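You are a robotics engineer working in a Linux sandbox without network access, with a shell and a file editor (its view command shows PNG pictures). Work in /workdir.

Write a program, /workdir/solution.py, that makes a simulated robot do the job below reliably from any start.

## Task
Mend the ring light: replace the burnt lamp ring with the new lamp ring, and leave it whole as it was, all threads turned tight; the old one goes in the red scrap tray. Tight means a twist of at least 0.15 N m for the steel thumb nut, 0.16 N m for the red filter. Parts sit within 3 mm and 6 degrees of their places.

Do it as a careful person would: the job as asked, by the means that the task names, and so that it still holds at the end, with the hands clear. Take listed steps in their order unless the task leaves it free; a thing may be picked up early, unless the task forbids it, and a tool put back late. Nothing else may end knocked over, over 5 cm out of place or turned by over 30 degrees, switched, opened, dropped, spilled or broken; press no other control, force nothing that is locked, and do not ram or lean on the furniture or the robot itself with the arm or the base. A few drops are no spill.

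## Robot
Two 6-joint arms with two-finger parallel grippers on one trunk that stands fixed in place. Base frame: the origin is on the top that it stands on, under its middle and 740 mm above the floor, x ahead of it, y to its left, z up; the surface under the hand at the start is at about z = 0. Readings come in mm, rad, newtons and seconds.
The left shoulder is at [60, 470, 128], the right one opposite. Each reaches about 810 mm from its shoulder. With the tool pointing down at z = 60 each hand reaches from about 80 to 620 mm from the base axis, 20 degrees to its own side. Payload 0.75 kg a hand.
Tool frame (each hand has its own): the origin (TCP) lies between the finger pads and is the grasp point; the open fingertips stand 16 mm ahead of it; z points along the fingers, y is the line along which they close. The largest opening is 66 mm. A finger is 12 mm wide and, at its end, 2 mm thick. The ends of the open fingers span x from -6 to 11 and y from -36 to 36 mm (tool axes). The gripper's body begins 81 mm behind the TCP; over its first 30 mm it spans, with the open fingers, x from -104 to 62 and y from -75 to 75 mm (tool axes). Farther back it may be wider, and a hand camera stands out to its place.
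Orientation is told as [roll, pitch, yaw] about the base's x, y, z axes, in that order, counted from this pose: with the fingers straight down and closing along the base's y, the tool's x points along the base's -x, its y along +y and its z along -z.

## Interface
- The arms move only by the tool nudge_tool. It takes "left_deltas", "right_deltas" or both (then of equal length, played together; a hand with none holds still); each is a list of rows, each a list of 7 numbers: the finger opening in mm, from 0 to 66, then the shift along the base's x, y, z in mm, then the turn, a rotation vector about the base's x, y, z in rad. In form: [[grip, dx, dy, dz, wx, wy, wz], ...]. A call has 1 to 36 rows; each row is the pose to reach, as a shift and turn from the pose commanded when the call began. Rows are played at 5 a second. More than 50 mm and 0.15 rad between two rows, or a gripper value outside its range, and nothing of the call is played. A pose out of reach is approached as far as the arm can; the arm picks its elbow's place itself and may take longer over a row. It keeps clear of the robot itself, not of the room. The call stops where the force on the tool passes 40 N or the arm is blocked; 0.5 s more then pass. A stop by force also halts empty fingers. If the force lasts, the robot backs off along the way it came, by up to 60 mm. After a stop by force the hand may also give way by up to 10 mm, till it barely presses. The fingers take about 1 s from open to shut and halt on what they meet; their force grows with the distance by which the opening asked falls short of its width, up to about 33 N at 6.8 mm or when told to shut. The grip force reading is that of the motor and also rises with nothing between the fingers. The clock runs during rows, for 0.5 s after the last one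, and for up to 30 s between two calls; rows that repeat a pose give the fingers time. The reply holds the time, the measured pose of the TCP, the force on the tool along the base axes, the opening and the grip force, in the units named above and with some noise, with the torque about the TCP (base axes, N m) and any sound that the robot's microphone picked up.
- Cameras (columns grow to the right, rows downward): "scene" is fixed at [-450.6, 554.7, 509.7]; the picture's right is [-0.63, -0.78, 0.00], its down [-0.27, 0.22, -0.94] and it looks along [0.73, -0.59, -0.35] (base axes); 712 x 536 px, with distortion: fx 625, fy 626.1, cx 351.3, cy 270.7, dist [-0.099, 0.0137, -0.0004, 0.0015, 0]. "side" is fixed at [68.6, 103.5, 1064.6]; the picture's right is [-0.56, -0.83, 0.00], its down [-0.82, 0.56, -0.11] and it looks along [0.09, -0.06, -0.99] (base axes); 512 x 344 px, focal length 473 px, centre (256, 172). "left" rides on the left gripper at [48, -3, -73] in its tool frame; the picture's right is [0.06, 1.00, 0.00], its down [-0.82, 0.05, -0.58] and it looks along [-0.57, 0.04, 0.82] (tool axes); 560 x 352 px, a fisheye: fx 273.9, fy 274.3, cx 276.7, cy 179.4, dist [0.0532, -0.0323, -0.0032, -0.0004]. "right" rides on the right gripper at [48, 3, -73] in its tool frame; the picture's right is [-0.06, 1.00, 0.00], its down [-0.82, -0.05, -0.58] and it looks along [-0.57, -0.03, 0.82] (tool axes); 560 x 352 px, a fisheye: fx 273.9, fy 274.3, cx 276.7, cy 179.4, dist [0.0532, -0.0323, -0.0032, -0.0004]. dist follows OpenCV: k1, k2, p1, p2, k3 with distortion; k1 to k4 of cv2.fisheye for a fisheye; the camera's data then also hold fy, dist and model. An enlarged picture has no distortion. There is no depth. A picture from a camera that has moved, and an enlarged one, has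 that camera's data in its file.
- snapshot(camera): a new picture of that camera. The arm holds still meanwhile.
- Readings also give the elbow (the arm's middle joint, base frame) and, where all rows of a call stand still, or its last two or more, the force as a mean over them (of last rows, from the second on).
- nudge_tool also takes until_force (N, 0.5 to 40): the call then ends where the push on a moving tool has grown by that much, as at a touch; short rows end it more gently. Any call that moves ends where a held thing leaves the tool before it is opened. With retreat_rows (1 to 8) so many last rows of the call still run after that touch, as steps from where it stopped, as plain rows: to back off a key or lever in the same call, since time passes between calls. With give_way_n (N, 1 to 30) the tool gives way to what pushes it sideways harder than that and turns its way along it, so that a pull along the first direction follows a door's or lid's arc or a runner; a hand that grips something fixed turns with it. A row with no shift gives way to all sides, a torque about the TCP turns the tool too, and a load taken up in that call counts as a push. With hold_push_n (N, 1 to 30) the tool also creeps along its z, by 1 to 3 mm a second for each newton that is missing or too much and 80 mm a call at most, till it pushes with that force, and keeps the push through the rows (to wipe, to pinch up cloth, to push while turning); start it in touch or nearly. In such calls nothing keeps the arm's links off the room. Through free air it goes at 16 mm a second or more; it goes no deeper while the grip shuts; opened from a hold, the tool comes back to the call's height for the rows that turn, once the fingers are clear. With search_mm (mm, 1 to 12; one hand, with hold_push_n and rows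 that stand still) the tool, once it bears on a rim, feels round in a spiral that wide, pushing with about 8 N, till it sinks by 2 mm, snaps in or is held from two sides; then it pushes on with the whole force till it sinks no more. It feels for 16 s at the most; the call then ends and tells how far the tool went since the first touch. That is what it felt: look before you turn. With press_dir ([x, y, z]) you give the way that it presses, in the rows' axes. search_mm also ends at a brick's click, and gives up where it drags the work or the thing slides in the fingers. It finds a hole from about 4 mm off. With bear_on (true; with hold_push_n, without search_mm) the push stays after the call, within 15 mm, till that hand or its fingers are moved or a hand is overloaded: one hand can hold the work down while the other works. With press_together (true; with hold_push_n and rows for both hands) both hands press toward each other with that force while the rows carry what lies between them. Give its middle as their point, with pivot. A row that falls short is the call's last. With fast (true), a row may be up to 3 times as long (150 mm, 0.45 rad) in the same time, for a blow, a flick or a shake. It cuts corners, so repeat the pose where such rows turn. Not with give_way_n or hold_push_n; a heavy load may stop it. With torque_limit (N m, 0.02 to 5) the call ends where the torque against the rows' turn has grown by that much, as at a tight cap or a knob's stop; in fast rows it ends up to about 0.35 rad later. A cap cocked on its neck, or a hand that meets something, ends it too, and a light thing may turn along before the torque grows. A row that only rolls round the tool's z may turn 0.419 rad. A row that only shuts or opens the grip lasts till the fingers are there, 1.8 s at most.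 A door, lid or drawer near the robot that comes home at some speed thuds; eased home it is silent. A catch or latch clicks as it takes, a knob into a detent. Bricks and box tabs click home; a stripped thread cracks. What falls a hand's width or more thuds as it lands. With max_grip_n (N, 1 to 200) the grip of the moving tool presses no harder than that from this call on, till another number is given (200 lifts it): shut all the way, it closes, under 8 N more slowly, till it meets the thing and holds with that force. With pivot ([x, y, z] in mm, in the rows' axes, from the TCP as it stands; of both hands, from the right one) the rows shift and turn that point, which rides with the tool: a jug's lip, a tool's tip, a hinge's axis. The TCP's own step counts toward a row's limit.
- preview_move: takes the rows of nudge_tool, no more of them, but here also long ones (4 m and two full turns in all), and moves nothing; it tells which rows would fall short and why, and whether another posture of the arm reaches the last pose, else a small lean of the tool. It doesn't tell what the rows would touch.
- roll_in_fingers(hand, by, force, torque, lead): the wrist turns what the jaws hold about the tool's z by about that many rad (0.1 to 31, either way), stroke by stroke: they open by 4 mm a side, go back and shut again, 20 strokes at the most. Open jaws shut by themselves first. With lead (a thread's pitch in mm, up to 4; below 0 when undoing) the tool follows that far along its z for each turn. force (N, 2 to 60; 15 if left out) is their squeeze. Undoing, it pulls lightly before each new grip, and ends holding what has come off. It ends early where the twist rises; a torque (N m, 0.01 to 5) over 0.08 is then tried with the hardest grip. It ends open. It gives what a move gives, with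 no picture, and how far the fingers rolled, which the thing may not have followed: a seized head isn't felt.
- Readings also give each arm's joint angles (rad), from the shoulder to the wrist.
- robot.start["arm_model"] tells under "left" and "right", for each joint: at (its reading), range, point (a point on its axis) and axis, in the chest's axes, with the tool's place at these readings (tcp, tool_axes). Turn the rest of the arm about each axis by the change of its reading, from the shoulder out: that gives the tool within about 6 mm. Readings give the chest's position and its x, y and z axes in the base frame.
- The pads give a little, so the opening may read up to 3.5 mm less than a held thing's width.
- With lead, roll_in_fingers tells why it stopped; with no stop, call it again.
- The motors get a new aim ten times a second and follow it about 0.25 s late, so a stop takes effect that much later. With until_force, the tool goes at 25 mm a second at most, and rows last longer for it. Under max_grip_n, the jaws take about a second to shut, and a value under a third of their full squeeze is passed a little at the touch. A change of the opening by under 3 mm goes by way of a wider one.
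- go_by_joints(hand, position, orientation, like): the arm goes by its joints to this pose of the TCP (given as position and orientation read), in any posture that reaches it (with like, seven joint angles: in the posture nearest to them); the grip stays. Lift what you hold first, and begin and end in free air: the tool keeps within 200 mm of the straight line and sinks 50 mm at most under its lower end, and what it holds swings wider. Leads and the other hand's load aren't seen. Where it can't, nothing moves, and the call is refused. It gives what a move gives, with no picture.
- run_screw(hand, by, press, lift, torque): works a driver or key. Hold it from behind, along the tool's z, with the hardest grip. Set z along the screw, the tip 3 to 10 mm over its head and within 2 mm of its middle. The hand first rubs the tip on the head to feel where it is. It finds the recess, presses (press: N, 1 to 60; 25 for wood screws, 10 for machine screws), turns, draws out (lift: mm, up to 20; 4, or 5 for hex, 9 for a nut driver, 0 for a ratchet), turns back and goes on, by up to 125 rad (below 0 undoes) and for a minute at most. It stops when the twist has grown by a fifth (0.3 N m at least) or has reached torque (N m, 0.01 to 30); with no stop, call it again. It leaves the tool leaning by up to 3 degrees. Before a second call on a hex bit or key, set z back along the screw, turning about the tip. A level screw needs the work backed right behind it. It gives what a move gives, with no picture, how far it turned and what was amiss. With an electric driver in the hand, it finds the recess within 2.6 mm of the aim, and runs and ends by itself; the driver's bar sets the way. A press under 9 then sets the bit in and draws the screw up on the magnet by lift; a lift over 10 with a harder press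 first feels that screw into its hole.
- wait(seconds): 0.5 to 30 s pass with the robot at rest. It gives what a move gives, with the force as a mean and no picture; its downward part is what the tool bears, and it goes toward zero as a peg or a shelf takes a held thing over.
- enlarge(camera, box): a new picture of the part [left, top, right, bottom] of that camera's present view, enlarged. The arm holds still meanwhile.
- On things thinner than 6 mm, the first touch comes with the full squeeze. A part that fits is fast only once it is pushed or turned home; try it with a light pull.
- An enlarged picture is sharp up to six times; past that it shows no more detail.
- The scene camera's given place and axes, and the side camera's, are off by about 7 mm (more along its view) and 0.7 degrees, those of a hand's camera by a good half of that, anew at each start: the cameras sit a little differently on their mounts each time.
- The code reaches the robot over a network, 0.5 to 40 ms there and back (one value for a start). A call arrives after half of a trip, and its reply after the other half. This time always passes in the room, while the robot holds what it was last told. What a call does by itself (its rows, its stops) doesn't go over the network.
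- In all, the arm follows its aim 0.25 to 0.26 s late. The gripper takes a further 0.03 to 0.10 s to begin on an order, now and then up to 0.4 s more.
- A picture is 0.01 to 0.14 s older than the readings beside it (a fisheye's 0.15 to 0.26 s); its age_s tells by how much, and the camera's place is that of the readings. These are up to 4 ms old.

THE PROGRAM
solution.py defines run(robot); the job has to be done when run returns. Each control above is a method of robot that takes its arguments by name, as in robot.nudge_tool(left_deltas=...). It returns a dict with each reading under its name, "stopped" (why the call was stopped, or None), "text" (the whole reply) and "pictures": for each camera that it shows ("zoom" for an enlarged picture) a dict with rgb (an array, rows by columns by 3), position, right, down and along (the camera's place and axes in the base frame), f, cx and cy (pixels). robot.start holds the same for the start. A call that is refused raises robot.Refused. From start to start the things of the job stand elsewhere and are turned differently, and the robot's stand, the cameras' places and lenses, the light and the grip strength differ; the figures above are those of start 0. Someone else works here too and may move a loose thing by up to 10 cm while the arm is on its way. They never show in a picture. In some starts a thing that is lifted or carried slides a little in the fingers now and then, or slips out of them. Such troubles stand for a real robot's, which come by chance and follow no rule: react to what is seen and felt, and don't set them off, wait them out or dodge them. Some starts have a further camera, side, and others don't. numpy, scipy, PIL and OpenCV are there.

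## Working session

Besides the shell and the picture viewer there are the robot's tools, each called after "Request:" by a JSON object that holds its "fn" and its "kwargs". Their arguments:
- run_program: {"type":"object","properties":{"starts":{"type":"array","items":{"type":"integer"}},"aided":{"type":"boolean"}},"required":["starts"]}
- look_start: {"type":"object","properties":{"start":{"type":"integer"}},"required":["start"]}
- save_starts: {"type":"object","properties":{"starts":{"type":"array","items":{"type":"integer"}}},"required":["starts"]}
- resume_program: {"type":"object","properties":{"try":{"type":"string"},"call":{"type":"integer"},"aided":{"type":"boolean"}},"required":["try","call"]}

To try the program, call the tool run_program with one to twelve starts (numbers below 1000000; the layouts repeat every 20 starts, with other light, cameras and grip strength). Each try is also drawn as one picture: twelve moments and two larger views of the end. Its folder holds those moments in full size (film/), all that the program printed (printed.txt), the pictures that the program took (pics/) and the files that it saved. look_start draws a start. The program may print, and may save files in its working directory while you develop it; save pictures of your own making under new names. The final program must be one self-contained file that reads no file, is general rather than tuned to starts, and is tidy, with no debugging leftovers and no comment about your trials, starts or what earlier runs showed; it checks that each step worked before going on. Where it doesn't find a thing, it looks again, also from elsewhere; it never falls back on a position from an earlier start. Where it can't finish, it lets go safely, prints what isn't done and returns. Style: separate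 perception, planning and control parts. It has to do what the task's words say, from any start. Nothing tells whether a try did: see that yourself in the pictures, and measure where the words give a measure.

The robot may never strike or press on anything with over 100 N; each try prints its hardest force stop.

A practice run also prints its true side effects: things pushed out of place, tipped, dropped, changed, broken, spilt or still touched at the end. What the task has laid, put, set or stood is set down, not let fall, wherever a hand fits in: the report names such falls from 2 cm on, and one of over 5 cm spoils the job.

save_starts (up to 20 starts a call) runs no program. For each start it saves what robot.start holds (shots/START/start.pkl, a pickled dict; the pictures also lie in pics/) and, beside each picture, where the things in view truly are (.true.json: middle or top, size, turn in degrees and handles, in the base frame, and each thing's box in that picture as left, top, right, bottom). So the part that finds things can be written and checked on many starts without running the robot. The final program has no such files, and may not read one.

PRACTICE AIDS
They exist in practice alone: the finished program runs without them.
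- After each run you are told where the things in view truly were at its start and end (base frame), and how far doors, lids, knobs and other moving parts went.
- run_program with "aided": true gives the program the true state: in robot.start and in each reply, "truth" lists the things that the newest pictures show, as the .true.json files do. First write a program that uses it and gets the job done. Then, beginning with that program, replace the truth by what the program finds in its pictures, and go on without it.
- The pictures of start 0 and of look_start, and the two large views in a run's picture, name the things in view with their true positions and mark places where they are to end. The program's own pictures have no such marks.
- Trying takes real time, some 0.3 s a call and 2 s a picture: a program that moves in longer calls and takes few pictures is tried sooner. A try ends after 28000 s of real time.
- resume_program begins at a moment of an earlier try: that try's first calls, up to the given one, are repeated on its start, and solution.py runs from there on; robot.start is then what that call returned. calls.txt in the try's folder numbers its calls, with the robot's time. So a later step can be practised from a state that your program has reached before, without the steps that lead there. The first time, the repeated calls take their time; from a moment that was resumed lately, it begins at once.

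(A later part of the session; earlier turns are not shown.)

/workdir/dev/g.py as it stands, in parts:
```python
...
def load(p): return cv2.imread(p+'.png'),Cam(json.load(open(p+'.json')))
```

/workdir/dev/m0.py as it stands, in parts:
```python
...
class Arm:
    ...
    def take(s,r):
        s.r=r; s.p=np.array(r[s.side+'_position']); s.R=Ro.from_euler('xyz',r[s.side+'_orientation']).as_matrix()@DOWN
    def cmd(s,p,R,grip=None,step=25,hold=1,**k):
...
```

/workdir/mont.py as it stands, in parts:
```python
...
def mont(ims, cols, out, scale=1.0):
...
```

View /workdir/v/a.png

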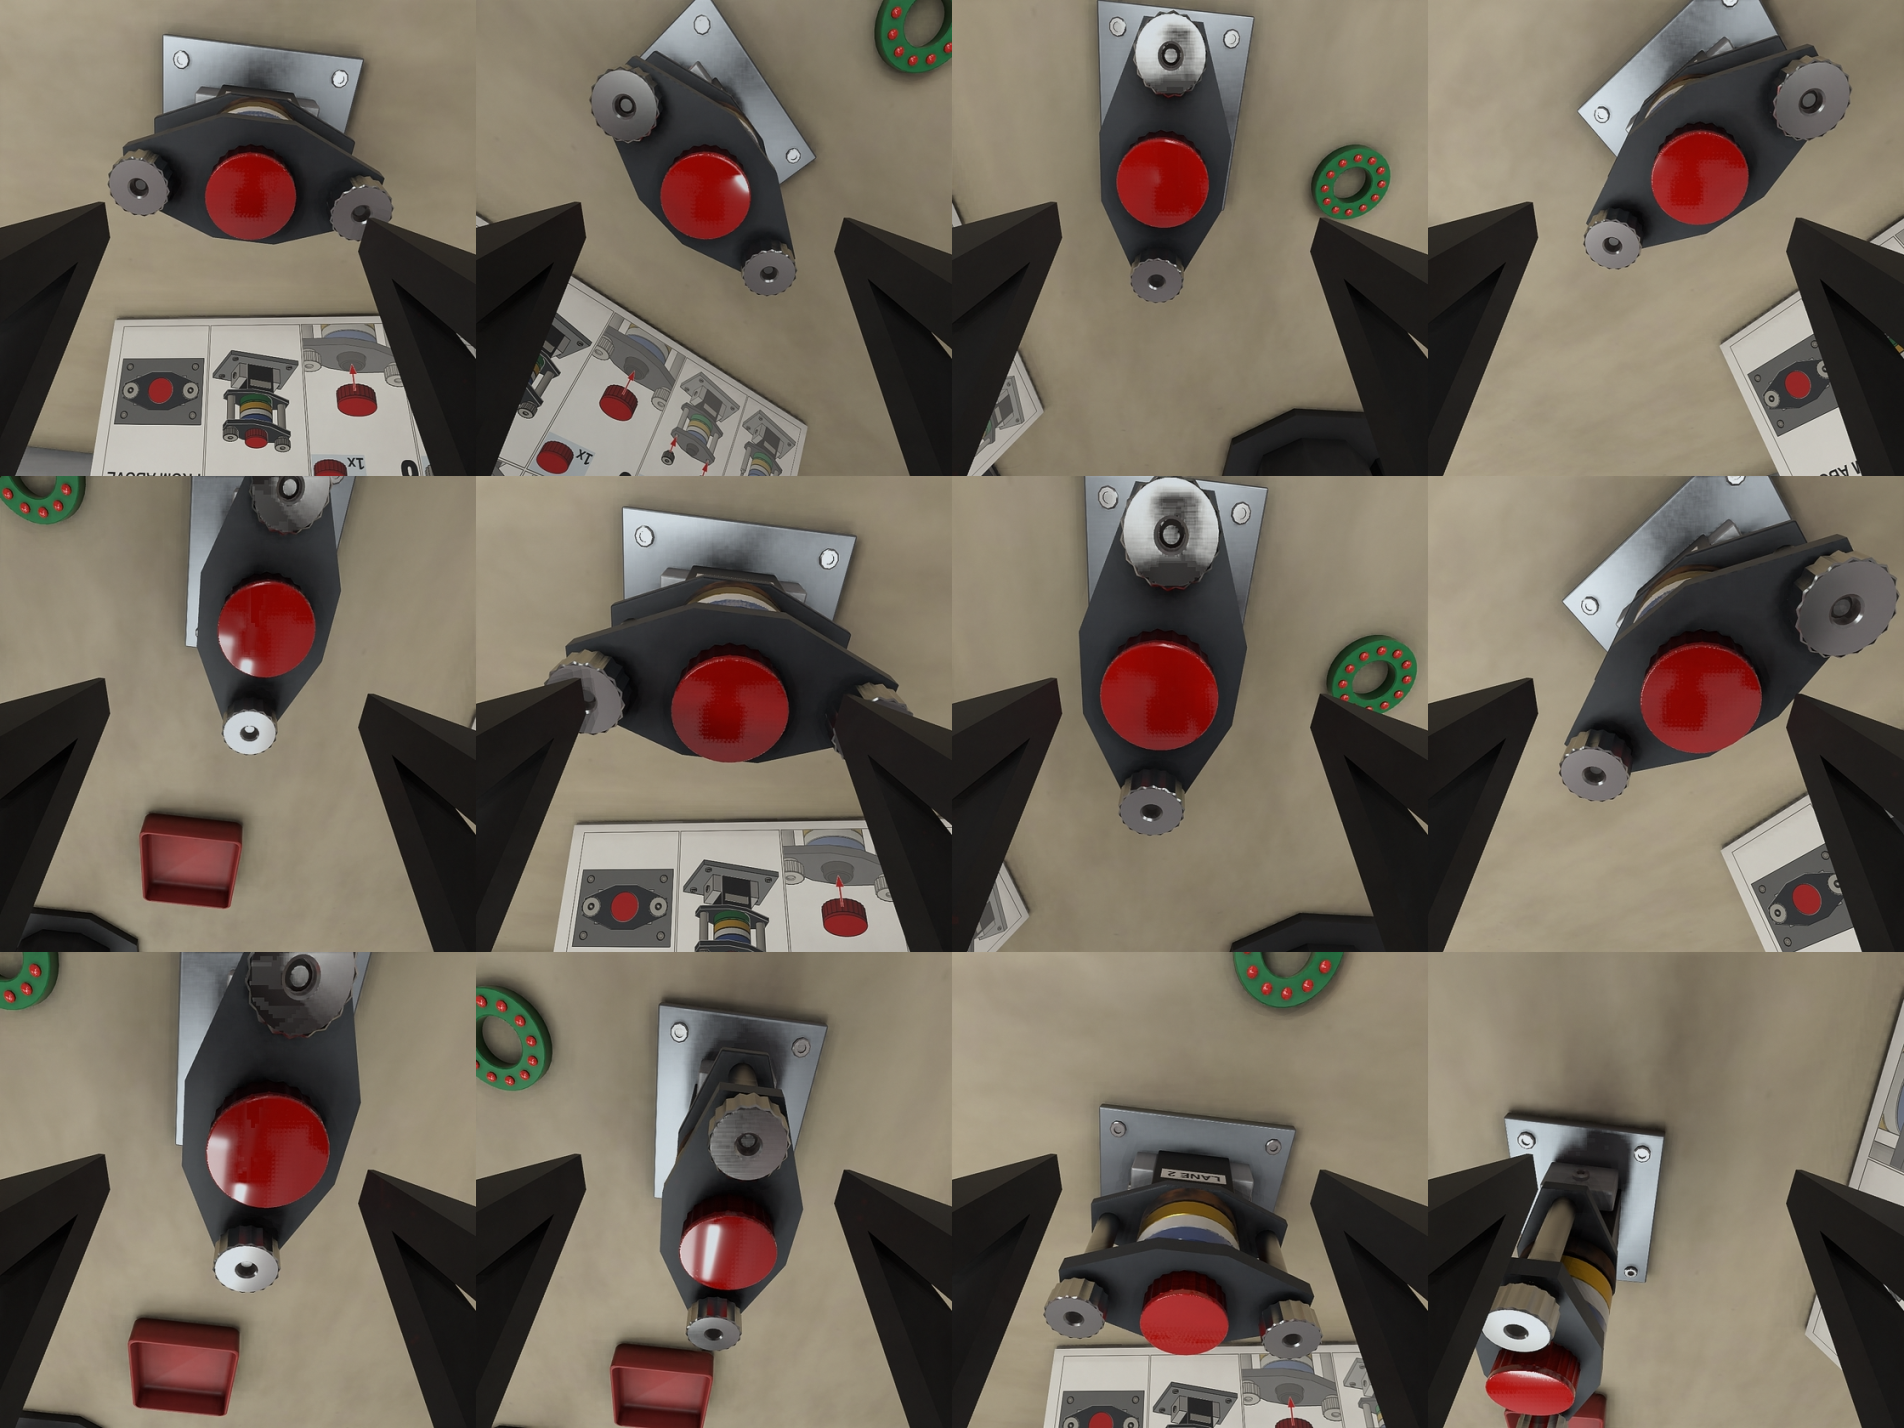

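```bash
cd /workdir; cat > dev/ef.py <<'E'
import math, pickle
import numpy as np, cv2
from scipy.spatial import ConvexHull
from scipy.spatial.transform import Rotation

def turn(v): return Rotation.from_rotvec(v).as_matrix()
def turn_vector(R): return Rotation.from_matrix(R).as_rotvec()
def pose(R=None,p=(0,0,0)):
    T=np.eye(4); T[:3,3]=p
    if R is not None: T[:3,:3]=R
    return T
def inv(T): return pose(T[:3,:3].T,-T[:3,:3].T@T[:3,3])
def apply(T,P): return np.asarray(P,float)@T[:3,:3].T+T[:3,3]
DOWN=np.diag([-1.,1,-1])

class View:
    def __init__(s,pic):
        s.rgb=pic['rgb']; s.f=pic['f']; s.fy=pic.get('fy',s.f); s.c=np.array([pic['cx'],pic['cy']])
        u,_,vt=np.linalg.svd(np.array([pic['right'],pic['down'],pic['along']],float).T)
        s.T=pose(u@vt,pic['position'])
        s.tone=cv2.GaussianBlur(np.sqrt(s.rgb.astype(np.float32)+8)*16,(0,0),0.8)
    def project(s,Q): return Q[:,:2]/np.maximum(Q[:,2:],1)*[s.f,s.fy]+s.c

class Prism:
    def __init__(s,outline,z0,z1,bores=(),weight=1.,foot=True,tag=''):
        s.v=np.array(outline,float); s.z0=z0; s.z1=z1; s.bores=bores; s.weight=weight; s.foot=foot; s.tag=tag
        e=np.roll(s.v,-1,0)-s.v; s.len=np.linalg.norm(e,axis=1); s.e=e/s.len[:,None]; s.n=np.c_[s.e[:,1],-s.e[:,0]]
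        s.planes=np.r_[np.c_[s.n,np.zeros(len(e)),-(s.n*s.v).sum(1)],[[0,0,1,-z1],[0,0,-1,z0]]]
    def rim(s,step):
        k=np.maximum(1,np.round(s.len/step)).astype(int); i=np.repeat(np.arange(len(k)),k)
        t=np.concatenate([(np.arange(m)+.5)/m for m in k])
        return s.v[i]+s.e[i]*(t*s.len[i])[:,None],s.e[i]
    def flanks(s,eye):
        facing=((eye[:2]-s.v)*s.n).sum(1)>0
        return s.v[facing!=np.roll(facing,1)]
    def edges(s,eye,step):
        p,t=s.rim(step); facing=((eye[:2]-p)*np.c_[t[:,1],-t[:,0]]).sum(1)>0
        P=[];D=[];K=[]
        def add(p,t,z,k): P.append(np.c_[p,np.full(len(p),z)]);D.append(np.c_[t,np.zeros(len(p))]);K.append(np.full(len(p),k))
        top=facing|(eye[2]>s.z1); add(p[top],t[top],s.z1,np.where(facing[top],1,0))
        if s.foot: low=facing|(eye[2]<s.z0); add(p[low],t[low],s.z0,2)
        z=np.arange(s.z0+step/2,s.z1-step/4,step)
        for q in s.flanks(eye): P.append(np.c_[np.tile(q,(len(z),1)),z]);D.append(np.tile([0,0,1.],(len(z),1)));K.append(np.full(len(z),3))
        for x,y,r in s.bores:
            if eye[2]>s.z1: add(*circle((x,y),r,step),s.z1,4)
        return np.concatenate(P),np.concatenate(D),np.concatenate(K)
def circle(c,r,step,n=None):
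    n=n or max(10,int(2*np.pi*r/step)); a=np.arange(n)*2*np.pi/n
    return np.array(c)+r*np.c_[np.cos(a),np.sin(a)],np.c_[-np.sin(a),np.cos(a)]
class Round(Prism):
    def __init__(s,c,r,z0,z1,bore=0,**k):
        s.c=np.array(c,float); s.r=r
        super().__init__(circle(c,r,1,20)[0],z0,z1,[(*c,bore)] if bore else (),**k)
    def rim(s,step): return circle(s.c,s.r,step)
    def flanks(s,eye):
        d=eye[:2]-s.c; n=np.linalg.norm(d)
        if n<=s.r: return []
        a=math.atan2(d[1],d[0])+np.array([-1,1])*math.acos(s.r/n)
        return s.c+s.r*np.c_[np.cos(a),np.sin(a)]
def box(a,b,z0,z1,y=0,**k): return Prism([(a,y-b),(a,y+b),(-a,y+b),(-a,y-b)],z0,z1,**k)
def lozenge(a,b,c,d,z0,z1,**k): return Prism([(a,-b),(a,b),(c,d),(-c,d),(-a,b),(-a,-b),(-c,-d),(c,-d)],z0,z1,**k)

def hidden(P,eye,planes):
    a=P@planes[:,:3].T+planes[:,3]; b=planes[:,:3]@eye+planes[:,3]
    with np.errstate(divide='ignore',invalid='ignore'): t=a/(a-b)
    lo=np.where(a>b,t,-np.inf).max(1); hi=np.where(a<b,t,np.inf).min(1)
    return np.maximum(lo,0.004)<np.minimum(hi,1)

def visible_edges(view,solids,T,blockers=(),step=2.):
    """T: body in camera frame. blockers: plane sets in the camera frame"""
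    eye=inv(T)[:3,3]; parts=[(i,)+s.edges(eye,step) for i,s in enumerate(solids) if s.weight>0]
    own=np.concatenate([np.full(len(p[1]),p[0]) for p in parts]); P,D,K=(np.concatenate([p[k] for p in parts]) for k in (1,2,3))
    Q=apply(T,P); u=view.project(Q); h,w=view.rgb.shape[:2]
    ok=(Q[:,2]>5)&(u[:,0]>4)&(u[:,0]<w-5)&(u[:,1]>4)&(u[:,1]<h-5)
    for i,s in enumerate(solids):
        j=np.flatnonzero(ok&(own!=i)); ok[j[hidden(P[j],eye,s.planes)]]=False
    for planes in blockers:
        j=np.flatnonzero(ok); ok[j[hidden(Q[j],np.zeros(3),planes)]]=False
    return P[ok],D[ok],own[ok],K[ok]

def profiles(view,u,n,reach):
    off=np.arange(-reach-2,reach+2.01,1.0); t=np.c_[-n[:,1],n[:,0]]; prof=0
    for k in (-2,0,2):
        m=(u[:,None]+off[None,:,None]*n[:,None]+k*t[:,None]).astype(np.float32)
        prof=prof+cv2.remap(view.tone,m[...,0],m[...,1],cv2.INTER_LINEAR,borderMode=cv2.BORDER_REPLICATE)/3
    g=np.linalg.norm(prof[:,2:]-prof[:,:-2],axis=2)/2
    a,b,c=g[:,:-2],g[:,1:-1],g[:,2:]
    peak=(b>a)&(b>=c)
    where=off[2:-2]+np.where(peak,0.5*(a-c)/np.minimum(a-2*b+c,-1e-6),0)
    return where,np.where(peak,b,0)

def normals(view,Q,D):
    u=view.project(Q); t=view.project(Q+0.2*D)-u; L=np.linalg.norm(t,axis=1)
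    t/=np.maximum(L,1e-9)[:,None]
    return u,np.c_[t[:,1],-t[:,0]],np.minimum(1,L/0.2*Q[:,2]/view.f)

def fit(view,solids,T0,sigma,blockers=(),scales=(8,5,3,2,1.3,1),pivot=(0,0,0),start=None,step=2.,full=False):
    T=(T0 if start is None else start).copy(); pivot=np.array(pivot,float); prior=np.diag(1/np.square(sigma))
    wt=np.array([s.weight for s in solids])
    for sc in scales:
        P,D,own,K=visible_edges(view,solids,T,blockers,step)
        if len(P)<8: return (T,0.,None) if full else (T,0.)
        Q=apply(T,P); u,n,fore=normals(view,Q,D@T[:3,:3].T)
        where,g=profiles(view,u,n,int(2.5*sc+1)); strength=g**2/(g**2+5.**2)*np.minimum(1,(g/np.maximum(g.max(1,keepdims=True),1e-6)+.05))**.5
        for _ in range(4):
            Q=apply(T,P); moved=((view.project(Q)-u)*n).sum(1); d=where-moved[:,None]
            like=strength*np.exp(-0.5*(d/sc)**2); tot=like.sum(1)
            r=(like*d).sum(1)/np.maximum(tot,1e-9); w=tot/(tot+0.15)*wt[own]*fore
            gq=np.c_[n[:,0]*view.f,n[:,1]*view.fy,-(n[:,0]*view.f*Q[:,0]+n[:,1]*view.fy*Q[:,1])/Q[:,2]]/Q[:,2:]
            gb=gq@T[:3,:3]; J=np.c_[np.cross(P-pivot,gb),gb]
            E=inv(T0)@T; e=np.r_[turn_vector(E[:3,:3]),apply(E,pivot)-pivot]
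            w=w/(8*max(sc,1)**2*.5); H=(J*w[:,None]).T@J+prior
            x=np.linalg.solve(H,J.T@(w*r)-prior@e); R=turn(x[:3]); T=T@pose(R,pivot-R@pivot+x[3:])
    score=float((like.max(1)*wt[own]*fore).sum()/(wt[own]*fore).sum())
    if full: return T,score,dict(P=P,own=own,K=K,r=r,like=like.max(1),u=view.project(Q),n=n,H=H,d=d[np.arange(len(d)),like.argmax(1)],gb=gb,D=D)
    return T,score

def draw(view,solids,T,blockers=(),im=None,k=2,col=(0,255,0)):
    if im is None: im=cv2.resize(view.rgb[...,::-1],None,fx=k,fy=k,interpolation=cv2.INTER_CUBIC)
    P=visible_edges(view,solids,T,blockers,1.5)[0]
    for u in view.project(apply(T,P)): cv2.circle(im,tuple(np.round((u+.5)*k-.5).astype(int)),1 if k>1 else 0,col,-1)
    return im
def tool_read(r,side): return pose(Rotation.from_euler('xyz',r[side+'_orientation']).as_matrix()@DOWN,r[side+'_position'])
def fingers(w):
    out=[]
    for s in (1,-1):
        V=[(x,s*(w/2+y),z) for z,xs,ys in((17,(-4,12.5),(-.7,3)),(-45,(-33,37),(2,27)),(-80,(-33,37),(2,27))) for x in xs for y in ys]
        out.append(np.unique(ConvexHull(V).equations.round(6),axis=0))
    return out
E
cat > dev/t1.py <<'E'
from ef import *
import sys; sys.path.append('..'); from mont import mont
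np.set_printoptions(precision=2,suppress=True,linewidth=160)
log=pickle.load(open('../runs/004_start0/log.pkl','rb'))
def light(d):
    S=[box(d['a'],d['b'],0,d['h'],tag='plate'),box(22,22,7,56,weight=0,tag='body'),box(18,38,7,32,weight=0),
       lozenge(26,d['f'],d['e'],53,56,62,tag='low'),lozenge(26,d['f'],d['e'],53,109,117,tag='clamp'),Round((0,0),26,62,108,weight=0),
       Round((0,0),17.3,117,131,foot=False,tag='filter')]
    for y in (-43,43): S+=[Round((0,y),6,62,109,weight=.5,foot=False,tag='post'),Round((0,y),11.7,122,133,bore=3.3,foot=False,tag='nut')]
    return S
d=dict(a=45,b=60,h=6.5,f=10,e=9.3); S=light(d)
W=pose(None,[260,80,0])
ims=[]; out=[]
E=pose(turn(np.radians([-3,1.9,2.])))
for e in log:
    if e['tag'] not in('L','s'): continue
    v=View(e['pic']); Tt=tool_read(e['r'],'left'); M=inv(Tt)@v.T
    bl=[p@M for p in fingers(66)]
    C=v.T.copy(); C[:3,:3]=E[:3,:3]@C[:3,:3]; C[:3,3]+=[-5,-3,2]
    T0=inv(C)@W; best=None
    for k in range(12):
        x=np.random.randn(6)*[.02,.02,.02,3,3,2]*(k>0); piv=np.array([0,0,120.]); R=turn(x[:3])
        T,sc=fit(v,S,T0,[.1,.1,.1,20,20,20],bl,scales=(20,12,8,5,3,2,1.3,1),start=T0@pose(R,piv-R@piv+x[3:]),pivot=piv,step=3)
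        if best is None or sc>best[1]: best=(T,sc)
    T,sc,info=fit(v,S,best[0],[.1,.1,.1,20,20,20],bl,scales=(2,1.3,1),pivot=piv,full=True)
    Ct=W@inv(T); Tr=Ct@inv(M)
    print(e['tag'],'%.2f'%sc,Tt[:3,3],np.degrees(e['r']['left_orientation']),'rot',np.degrees(turn_vector(Tr[:3,:3]@Tt[:3,:3].T)),'tcp',Tr[:3,3]-Tt[:3,3],'cmd',e['cp']-Tt[:3,3])
    ims.append(draw(v,S,T,bl,k=1)); e['T']=T; e['info']=info; out.append(e)
mont(ims[:12],4,'../v/a.png',0.85); pickle.dump(out,open('fit4.pkl','wb'))
E
cd dev; time python3 t1.py
```

```text
L 0.52 [257.9  82.1 199. ] [-0.29 -0.52  0.  ] rot [-3.08  2.02  2.34] tcp [-7.   -6.52 -2.93] cmd [ 2.1 -2.1  1. ]
L 0.49 [258.7  82.  199.5] [ 0.17 -0.8  44.69] rot [-3.64  1.47  2.71] tcp [-5.65 -6.99 -2.46] cmd [ 1.3 -2.   0.5]
L 0.53 [258.6  81.8 199.6] [-0.4  -1.43 89.5 ] rot [-3.89  0.84  2.3 ] tcp [-5.79 -5.73 -3.84] cmd [ 1.4 -1.8  0.4]
L 0.51 [258.3  79.7 195.3] [ 0.8  -0.11  0.17] rot [-3.24  1.99  2.34] tcp [-6.53 -7.22 -2.93] cmd [1.7 0.3 4.7]
L 0.43 [259.1  79.6 194. ] [ -0.29   0.69 -44.81] rot [-2.78  1.4   2.32] tcp [-7.53 -6.37 -3.02] cmd [0.9 0.4 6. ]
L 0.54 [258.9  81.2 198.9] [ -1.32   0.4  -89.61] rot [-2.79  1.47  1.88] tcp [-7.96 -4.77 -4.16] cmd [ 1.1 -1.2  1.1]
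L 0.48 [258.7  81.9 199.7] [  -1.6    -0.52 -134.93] rot [-3.2   0.4   3.06] tcp [-8.09 -4.53 -4.59] cmd [ 1.3 -1.9  0.3]
L 0.50 [259.7  82.  199.7] [  -1.72   -1.09 -179.62] rot [-2.88  0.9   2.13] tcp [-6.33 -4.6  -2.64] cmd [ 0.3 -2.   0.3]
L 0.53 [259.9  80.1 194.9] [ -1.49   0.8  -90.13] rot [-2.94  1.36  1.61] tcp [-8.14 -5.25 -3.46] cmd [ 0.1 -0.1  5.1]
L 0.60 [261.   80.8 161.1] [ 0.63  0.11 -0.11] rot [-3.67  2.43  2.53] tcp [-5.54 -6.44 -4.9 ] cmd [-1.  -0.8  3.9]
L 0.46 [259.6  81.4 160.4] [ 0.52 -1.09 44.81] rot [-3.34  1.48  2.96] tcp [-6.28 -7.06 -1.97] cmd [ 0.4 -1.4  4.6]
L 0.49 [259.2  82.6 162.9] [-0.23 -1.6  89.78] rot [-3.87  0.68  2.41] tcp [-5.89 -5.51 -3.13] cmd [ 0.8 -2.6  2.1]
L 0.59 [259.   80.3 159.8] [ 0.57  0.   -0.11] rot [-3.64  2.5   2.53] tcp [-5.61 -6.3  -4.82] cmd [ 1.  -0.3  5.2]
L 0.45 [258.6  80.3 159.9] [ -0.29   0.69 -45.03] rot [-2.29  2.07  2.78] tcp [-6.62 -6.51 -3.96] cmd [ 1.4 -0.3  5.1]
L 0.49 [259.1  82.2 161.8] [ -1.32   0.52 -89.55] rot [-2.17  1.38  2.47] tcp [-7.91 -5.51 -3.54] cmd [ 0.9 -2.2  3.2]
L 0.45 [258.8  82.5 164.6] [  -1.78   -0.4  -134.82] rot [-3.11  0.26  3.44] tcp [-7.98 -4.5  -4.33] cmd [ 1.2 -2.5  0.4]
L 0.48 [259.   82.3 164.5] [  -1.6    -1.2  -179.39] rot [-3.18  0.48  2.29] tcp [-7.22 -3.96 -4.91] cmd [ 1.  -2.3  0.5]
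L 0.58 [259.1  80.5 160.8] [ -1.43   0.8  -90.3 ] rot [-0.37  1.33  2.45] tcp [-7.77 -5.94 -2.51] cmd [ 0.9 -0.5  4.2]
L 0.51 [257.7 123.1 164.9] [ -1.6    1.03 -90.07] rot [-0.98  1.24  2.68] tcp [-7.37 -8.73 -1.95] cmd [ 2.3 -0.1  5.1]
L 0.61 [259.6  39.5 169. ] [ 0.29 -0.17  0.11] rot [-3.93  3.    2.24] tcp [-3.9  -5.3  -6.76] cmd [ 0.4 -2.5  1. ]
L 0.55 [200.3  80.6 163.8] [0.97 0.   0.  ] rot [-2.83  2.12  2.74] tcp [-7.93 -7.22 -1.11] cmd [-0.3 -0.6  6.2]
L 0.36 [157.9  81.9 135.1] [ 0.97 -0.11  0.  ] rot [-2.37  8.41  3.15] tcp [-0.6  -6.95 11.07] cmd [ 2.1 -1.9  4.9]
L 0.54 [259.  181.1 136.5] [ -1.49   0.52 -89.9 ] rot [-2.35  0.79  2.95] tcp [-7.22 -4.04 -0.82] cmd [ 1.  -1.1  3.5]
L 0.43 [307.3 182.6 140.3] [ -1.03  -0.23 -89.9 ] rot [-4.17  0.13  2.48] tcp [-5.74  1.54  1.79] cmd [ 2.7 -2.6 -0.3]
L 0.48 [260.1 142.2 191.4] [ -1.6    0.92 -90.01] rot [-0.47  1.26  2.3 ] tcp [ -7.51 -10.45  -3.43] cmd [-0.1 -2.2  8.6]
s 0.53 [258.4  85.9 167.5] [ -1.32   0.57 -90.01] rot [-4.04  1.83  2.43] tcp [-7.26 -5.01 -5.6 ] cmd [ 1.6 -5.9  2.5]
s 0.53 [259.   84.2 168.3] [ -1.2    0.4  -90.01] rot [-1.86  1.34  2.38] tcp [-7.79 -5.68 -2.74] cmd [ 2.  -4.2  1.7]
s 0.58 [259.4  83.3 168.5] [ -1.2    0.29 -90.01] rot [-0.65  1.32  2.55] tcp [-7.89 -6.13 -2.61] cmd [ 2.6 -3.3  1.5]
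s 0.49 [260.8  82.7 169.4] [ -1.09   0.17 -89.9 ] rot [-2.53  1.35  2.4 ] tcp [-7.86 -5.43 -3.81] cmd [ 2.2 -2.7  0.6]
s 0.52 [261.4  82.8 169.6] [ -1.09   0.17 -90.01] rot [-1.74  1.34  2.37] tcp [-7.89 -5.6  -3.52] cmd [ 2.6 -2.8  0.4]
s 0.50 [261.5  82.8 169.7] [ -1.09   0.17 -89.9 ] rot [-2.32  1.47  2.47] tcp [-7.53 -5.63 -3.82] cmd [ 1.5 -2.8  0.3]
s 0.53 [261.4  82.5 170.3] [ -1.09   0.17 -89.9 ] rot [-1.7   1.36  2.25] tcp [-7.87 -5.79 -3.15] cmd [ 0.6 -2.5 -0.3]
s 0.50 [260.8  82.3 170. ] [ -1.09   0.17 -89.9 ] rot [-2.54  1.37  2.45] tcp [-7.72 -5.33 -3.41] cmd [ 0.2 -2.3  0. ]
s 0.51 [260.5  82.1 169.9] [ -1.09   0.17 -89.9 ] rot [-2.88  1.51  2.58] tcp [-7.6  -5.41 -3.88] cmd [-0.5 -2.1  0.1]
s 0.51 [260.2  82.6 170.1] [ -1.2   0.4 -89.9] rot [-2.63  1.42  2.51] tcp [-7.86 -5.62 -3.66] cmd [-0.2 -2.6  1.9]
s 0.52 [259.8  82.9 171. ] [ -1.26   0.52 -89.9 ] rot [-2.51  1.39  2.54] tcp [-7.8  -5.47 -3.36] cmd [ 0.2 -2.9  3. ]
s 0.51 [259.8  82.9 171.1] [ -1.26   0.52 -89.9 ] rot [-2.48  1.36  2.43] tcp [-7.82 -5.4  -3.28] cmd [ 0.2 -2.9  0.9]
s 0.51 [260.2  82.2 170.6] [ -1.2    0.29 -89.9 ] rot [-2.59  1.41  2.45] tcp [-8.07 -5.42 -3.57] cmd [-0.2 -2.2 -0.6]
s 0.53 [259.9  82.9 169.4] [ -1.26   0.52 -89.9 ] rot [-1.91  1.33  2.45] tcp [-7.76 -5.53 -2.89] cmd [ 0.1 -0.9  0.6]
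s 0.54 [258.9  84.8 165.9] [ -1.49   0.92 -89.9 ] rot [-1.6   1.33  2.31] tcp [-7.81 -5.6  -2.87] cmd [ 1.1 -0.8  4.1]
s 0.54 [258.9  84.8 166. ] [ -1.49   0.92 -89.9 ] rot [-1.76  1.33  2.31] tcp [-7.8  -5.65 -3.03] cmd [ 1.1 -2.8  4. ]
s 0.54 [259.6  83.7 167.5] [ -1.38   0.57 -89.9 ] rot [-1.68  1.35  2.31] tcp [-7.81 -5.66 -3.23] cmd [ 0.4 -3.7  2.5]
real	1m2.676s
user	0m48.718s
sys	0m5.069s
```

View /workdir/v/a.png

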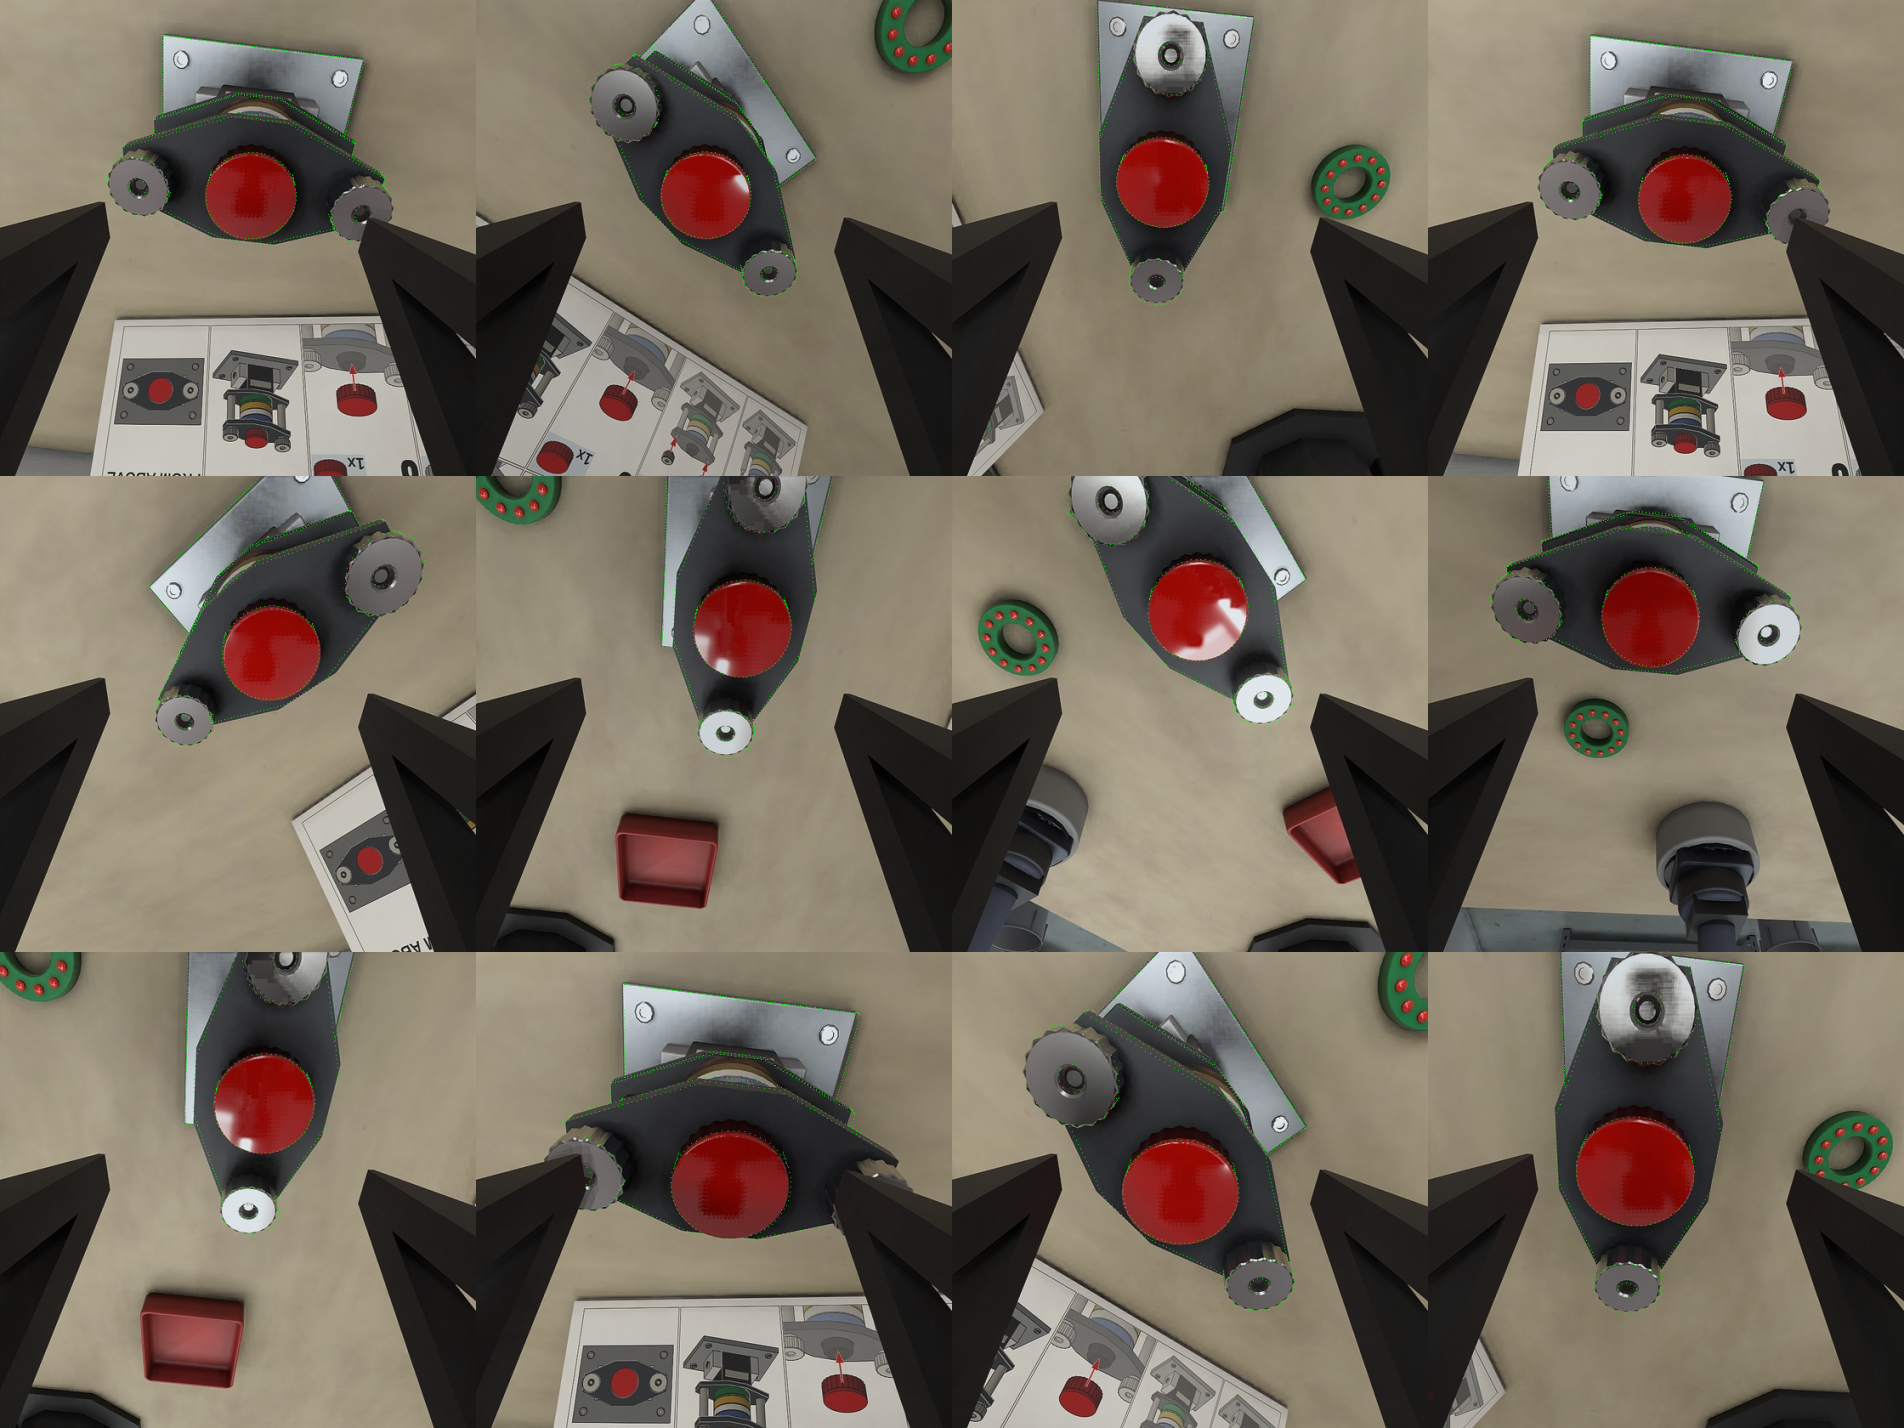

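```bash
cd /workdir; cat > dev/t2.py <<'E'
from ef import *
import sys,json,glob; sys.path.append('..'); from mont import mont
np.set_printoptions(precision=2,suppress=True,linewidth=160)
log=pickle.load(open('fit4.pkl','rb'))
def light(d):
    S=[box(d['a'],d['b'],0,d['h'],tag='plate'),box(d['ba'],d['bb'],7,56,weight=0.5,tag='body',foot=False),box(d['ka'],d['kb'],7,d['kh'],weight=0.5,tag='blk',foot=False),
       lozenge(d['w'],d['f'],d['e'],d['l'],d['lz0'],d['lz1'],tag='low'),lozenge(d['w2'],d['f2'],d['e2'],d['l2'],d['cz0'],117,tag='clamp'),
       Round((0,0),d['rr'],62,74.5,tag='r1',foot=False),Round((0,0),d['rr'],76,88,tag='r2'),Round((0,0),d['rr'],88,98,tag='r3',foot=False),Round((0,0),d['rr'],98,108,tag='r4',foot=False),
       Round((0,0),d['fr'],117,d['fz'],foot=False,tag='filter')]
    for y in (-43,43): S+=[Round((0,y),d['pr'],62,109,weight=1,foot=False,tag='post'),Round((0,y),d['nr'],d['nz0'],d['nz'],bore=d['nb'],foot=True,tag='nut')]
    for x in(-1,1):
        for y in(-1,1): S.append(Round((x*d['sx'],y*d['sy']),d['sr'],7,d['sz'],foot=False,tag='screw'))
    return S
d=dict(a=45,b=60,h=6.5,f=10,e=9.3,w=26,l=53,lz0=56,lz1=62,w2=26,f2=10,e2=9.3,l2=53,cz0=109,rr=26,fr=17.3,fz=131,pr=6,nr=11.7,nz0=122,nz=133,nb=3.3,sx=33.7,sy=48.6,sr=4.3,sz=8.5,ba=21,bb=21,ka=17,kb=36,kh=32)
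W=pose(None,[260,80,0])
V=[]
for e in log[:25]:
    v=View(e['pic']); Tt=tool_read(e['r'],'left'); M=inv(Tt)@v.T
    C=v.T.copy(); C[:3,:3]=turn(np.radians([-3,1.6,2.4]))@C[:3,:3]; C[:3,3]=Tt[:3,3]+[-7,-6,-3]+turn(np.radians([-3,1.6,2.4]))@(v.T[:3,3]-Tt[:3,3])
    V.append([v,e['T'] if len(V)!=21 else inv(C)@W,[p@M for p in fingers(66)],e])
def ld(p):
    j=json.load(open(p+'.json')); j['rgb']=cv2.imread(p+'.png')[...,::-1].copy(); return View(j)
for p,x in (('../runs/002_start0/pics/001_zoom',[0.19,0.05,0.39,5.5,-0.89,-2.95]),(sorted(glob.glob('../runs/003_start6/pics/*zoom.png'))[4][:-4],[0.46,0.4,-0.22,-8.25,-8.26,13.48]),('../runs/002_start0/pics/012_zoom',[-2.88,1.64,2.93,-7.86,-5.32,2.16]),('../runs/002_start0/pics/009_zoom',[-3.07,1.92,1.88,-4.1,-2.14,2.57])):
    v=ld(p); C=pose(turn(np.radians(x[:3]))@v.T[:3,:3],v.T[:3,3]+x[3:]); V.append([v,inv(C)@W,[],None])
keys=list(d); piv=np.array([0,0,100.])
for it,sc in enumerate((4,4,3,3,2,2,1.5,1.3,1.3,1.3)):
    S=light(d); Hd=np.eye(len(keys))*0.3; gd=np.zeros(len(keys)); scs=[]
    for k in V:
        v,T,bl,e=k
        T,s,I=fit(v,S,T,[.1,.1,.1,20,20,20],bl,scales=(sc,sc),pivot=piv,full=True); k[1]=T; scs.append(s)
        Jd=np.zeros((len(I['P']),len(keys))); eye=inv(T)[:3,3]
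        base=np.concatenate([q.edges(eye,2.)[0] for q in S])
        from scipy.spatial import cKDTree
        idx=cKDTree(base).query(I['P'])[1]
        for j,n in enumerate(keys):
            P2=np.concatenate([q.edges(eye,2.)[0] for q in light({**d,n:d[n]+1e-5})])
            if P2.shape==base.shape: Jd[:,j]=(((P2-base)[idx]/1e-5).clip(-3,3)*I['gb']).sum(1)
        Jp=np.c_[np.cross(I['P']-piv,I['gb']),I['gb']]; w=I['like']/(I['like']+.15)
        A=(Jp.T*w)@Jp+1e-3*np.eye(6); B=(Jp.T*w)@Jd
        Hd+=(Jd.T*w)@Jd-B.T@np.linalg.solve(A,B); gd+=Jd.T@(w*I['r'])-B.T@np.linalg.solve(A,Jp.T@(w*I['r']))
    x=np.linalg.solve(Hd,gd)*1.5
    for j,n in enumerate(keys): d[n]+=x[j]
    print(np.mean(scs))
print({k:round(float(v),2) for k,v in d.items()})
S=light(d)
for v,T,bl,e in V:
    if e is None: continue
    Tt=tool_read(e['r'],'left'); M=inv(Tt)@v.T;Tr=W@inv(T)@inv(M)
    print(Tt[:3,3],np.degrees(e['r']['left_orientation'])[2].round(),'rot',np.degrees(turn_vector(Tr[:3,:3]@Tt[:3,:3].T)),'tcp',Tr[:3,3]-Tt[:3,3])
mont([draw(v,S,T,bl,k=2) for v,T,bl,e in (V[25],V[27])],2,'../v/a.png',0.75)
E
cd dev; time python3 t2.py
```

```text
0.8072147381648009
0.8630375138431454
0.8551508274883568
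0.8589745879650446
0.8256001856744934
0.8298108165447434
0.7985274435931354
0.7791453374846128
0.781544863809329
0.7826527231315639
{'a': 44.16, 'b': 59.33, 'h': 8.0, 'f': 13.98, 'e': 10.07, 'w': 26.01, 'l': 52.7, 'lz0': 56.96, 'lz1': 62.02, 'w2': 25.99, 'f2': 14.06, 'e2': 9.99, 'l2': 52.88, 'cz0': 108.87, 'rr': 25.66, 'fr': 17.38, 'fz': 131.19, 'pr': 5.85, 'nr': 11.39, 'nz0': 122.18, 'nz': 132.58, 'nb': 3.62, 'sx': 33.08, 'sy': 48.14, 'sr': 4.16, 'sz': 8.5, 'ba': 22.18, 'bb': 22.16, 'ka': 19.65, 'kb': 35.57, 'kh': 34.55}
[257.9  82.1 199. ] 0.0 rot [-3.09  1.33  2.3 ] tcp [-8.44 -6.47 -2.42]
[258.7  82.  199.5] 45.0 rot [-3.37  0.98  2.17] tcp [-6.82 -7.47 -2.  ]
[258.6  81.8 199.6] 89.0 rot [-3.17  0.81  2.22] tcp [-5.88 -7.51 -2.01]
[258.3  79.7 195.3] 0.0 rot [-3.17  1.23  2.34] tcp [-8.16 -7.29 -2.11]
[259.1  79.6 194. ] -45.0 rot [-2.96  1.23  2.35] tcp [-8.54 -6.01 -2.01]
[258.9  81.2 198.9] -90.0 rot [-2.68  1.12  2.45] tcp [-8.49 -4.34 -2.54]
[258.7  81.9 199.7] -135.0 rot [-2.74  0.75  2.43] tcp [-7.34 -4.37 -2.38]
[259.7  82.  199.7] -180.0 rot [-2.84  0.5   2.18] tcp [-6.2  -4.69 -2.3 ]
[259.9  80.1 194.9] -90.0 rot [-2.78  1.05  2.28] tcp [-8.51 -4.94 -1.98]
[261.   80.8 161.1] -0.0 rot [-3.12  1.18  2.61] tcp [-8.04 -6.81 -1.98]
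[259.6  81.4 160.4] 45.0 rot [-3.23  1.05  2.58] tcp [-6.84 -7.27 -2.04]
[259.2  82.6 162.9] 90.0 rot [-3.3   0.68  2.33] tcp [-5.9  -6.45 -2.2 ]
[259.   80.3 159.8] -0.0 rot [-3.1   1.19  2.64] tcp [-8.21 -6.63 -1.89]
[258.6  80.3 159.9] -45.0 rot [-2.91  1.17  2.77] tcp [-8.49 -5.74 -1.95]
[259.1  82.2 161.8] -90.0 rot [-2.98  0.99  2.52] tcp [-8.28 -3.93 -1.98]
[258.8  82.5 164.6] -135.0 rot [-2.64  0.76  2.69] tcp [-7.08 -3.9  -2.21]
[259.   82.3 164.5] -179.0 rot [-2.83  0.52  2.45] tcp [-5.92 -3.98 -2.26]
[259.1  80.5 160.8] -90.0 rot [-2.66  1.01  2.53] tcp [-8.08 -4.41 -1.97]
[257.7 123.1 164.9] -90.0 rot [-2.54  0.74  2.78] tcp [-8.17 -5.19 -0.76]
[259.6  39.5 169. ] 0.0 rot [-3.07  1.41  2.34] tcp [-7.42 -6.89 -2.49]
[200.3  80.6 163.8] 0.0 rot [-2.86  1.23  2.66] tcp [-9.28 -7.16 -2.12]
[157.9  81.9 135.1] 0.0 rot [-2.64  1.52  2.92] tcp [-9.66 -6.48 -2.89]
[259.  181.1 136.5] -90.0 rot [-3.04  0.51  2.95] tcp [-7.43 -4.22 -2.1 ]
[307.3 182.6 140.3] -90.0 rot [-3.22  0.13  3.16] tcp [-7.32 -3.48 -2.27]
[260.1 142.2 191.4] -90.0 rot [-2.4   0.7   2.54] tcp [-8.83 -5.09 -2.45]
real	1m31.135s
user	1m28.359s
sys	0m1.248s
```

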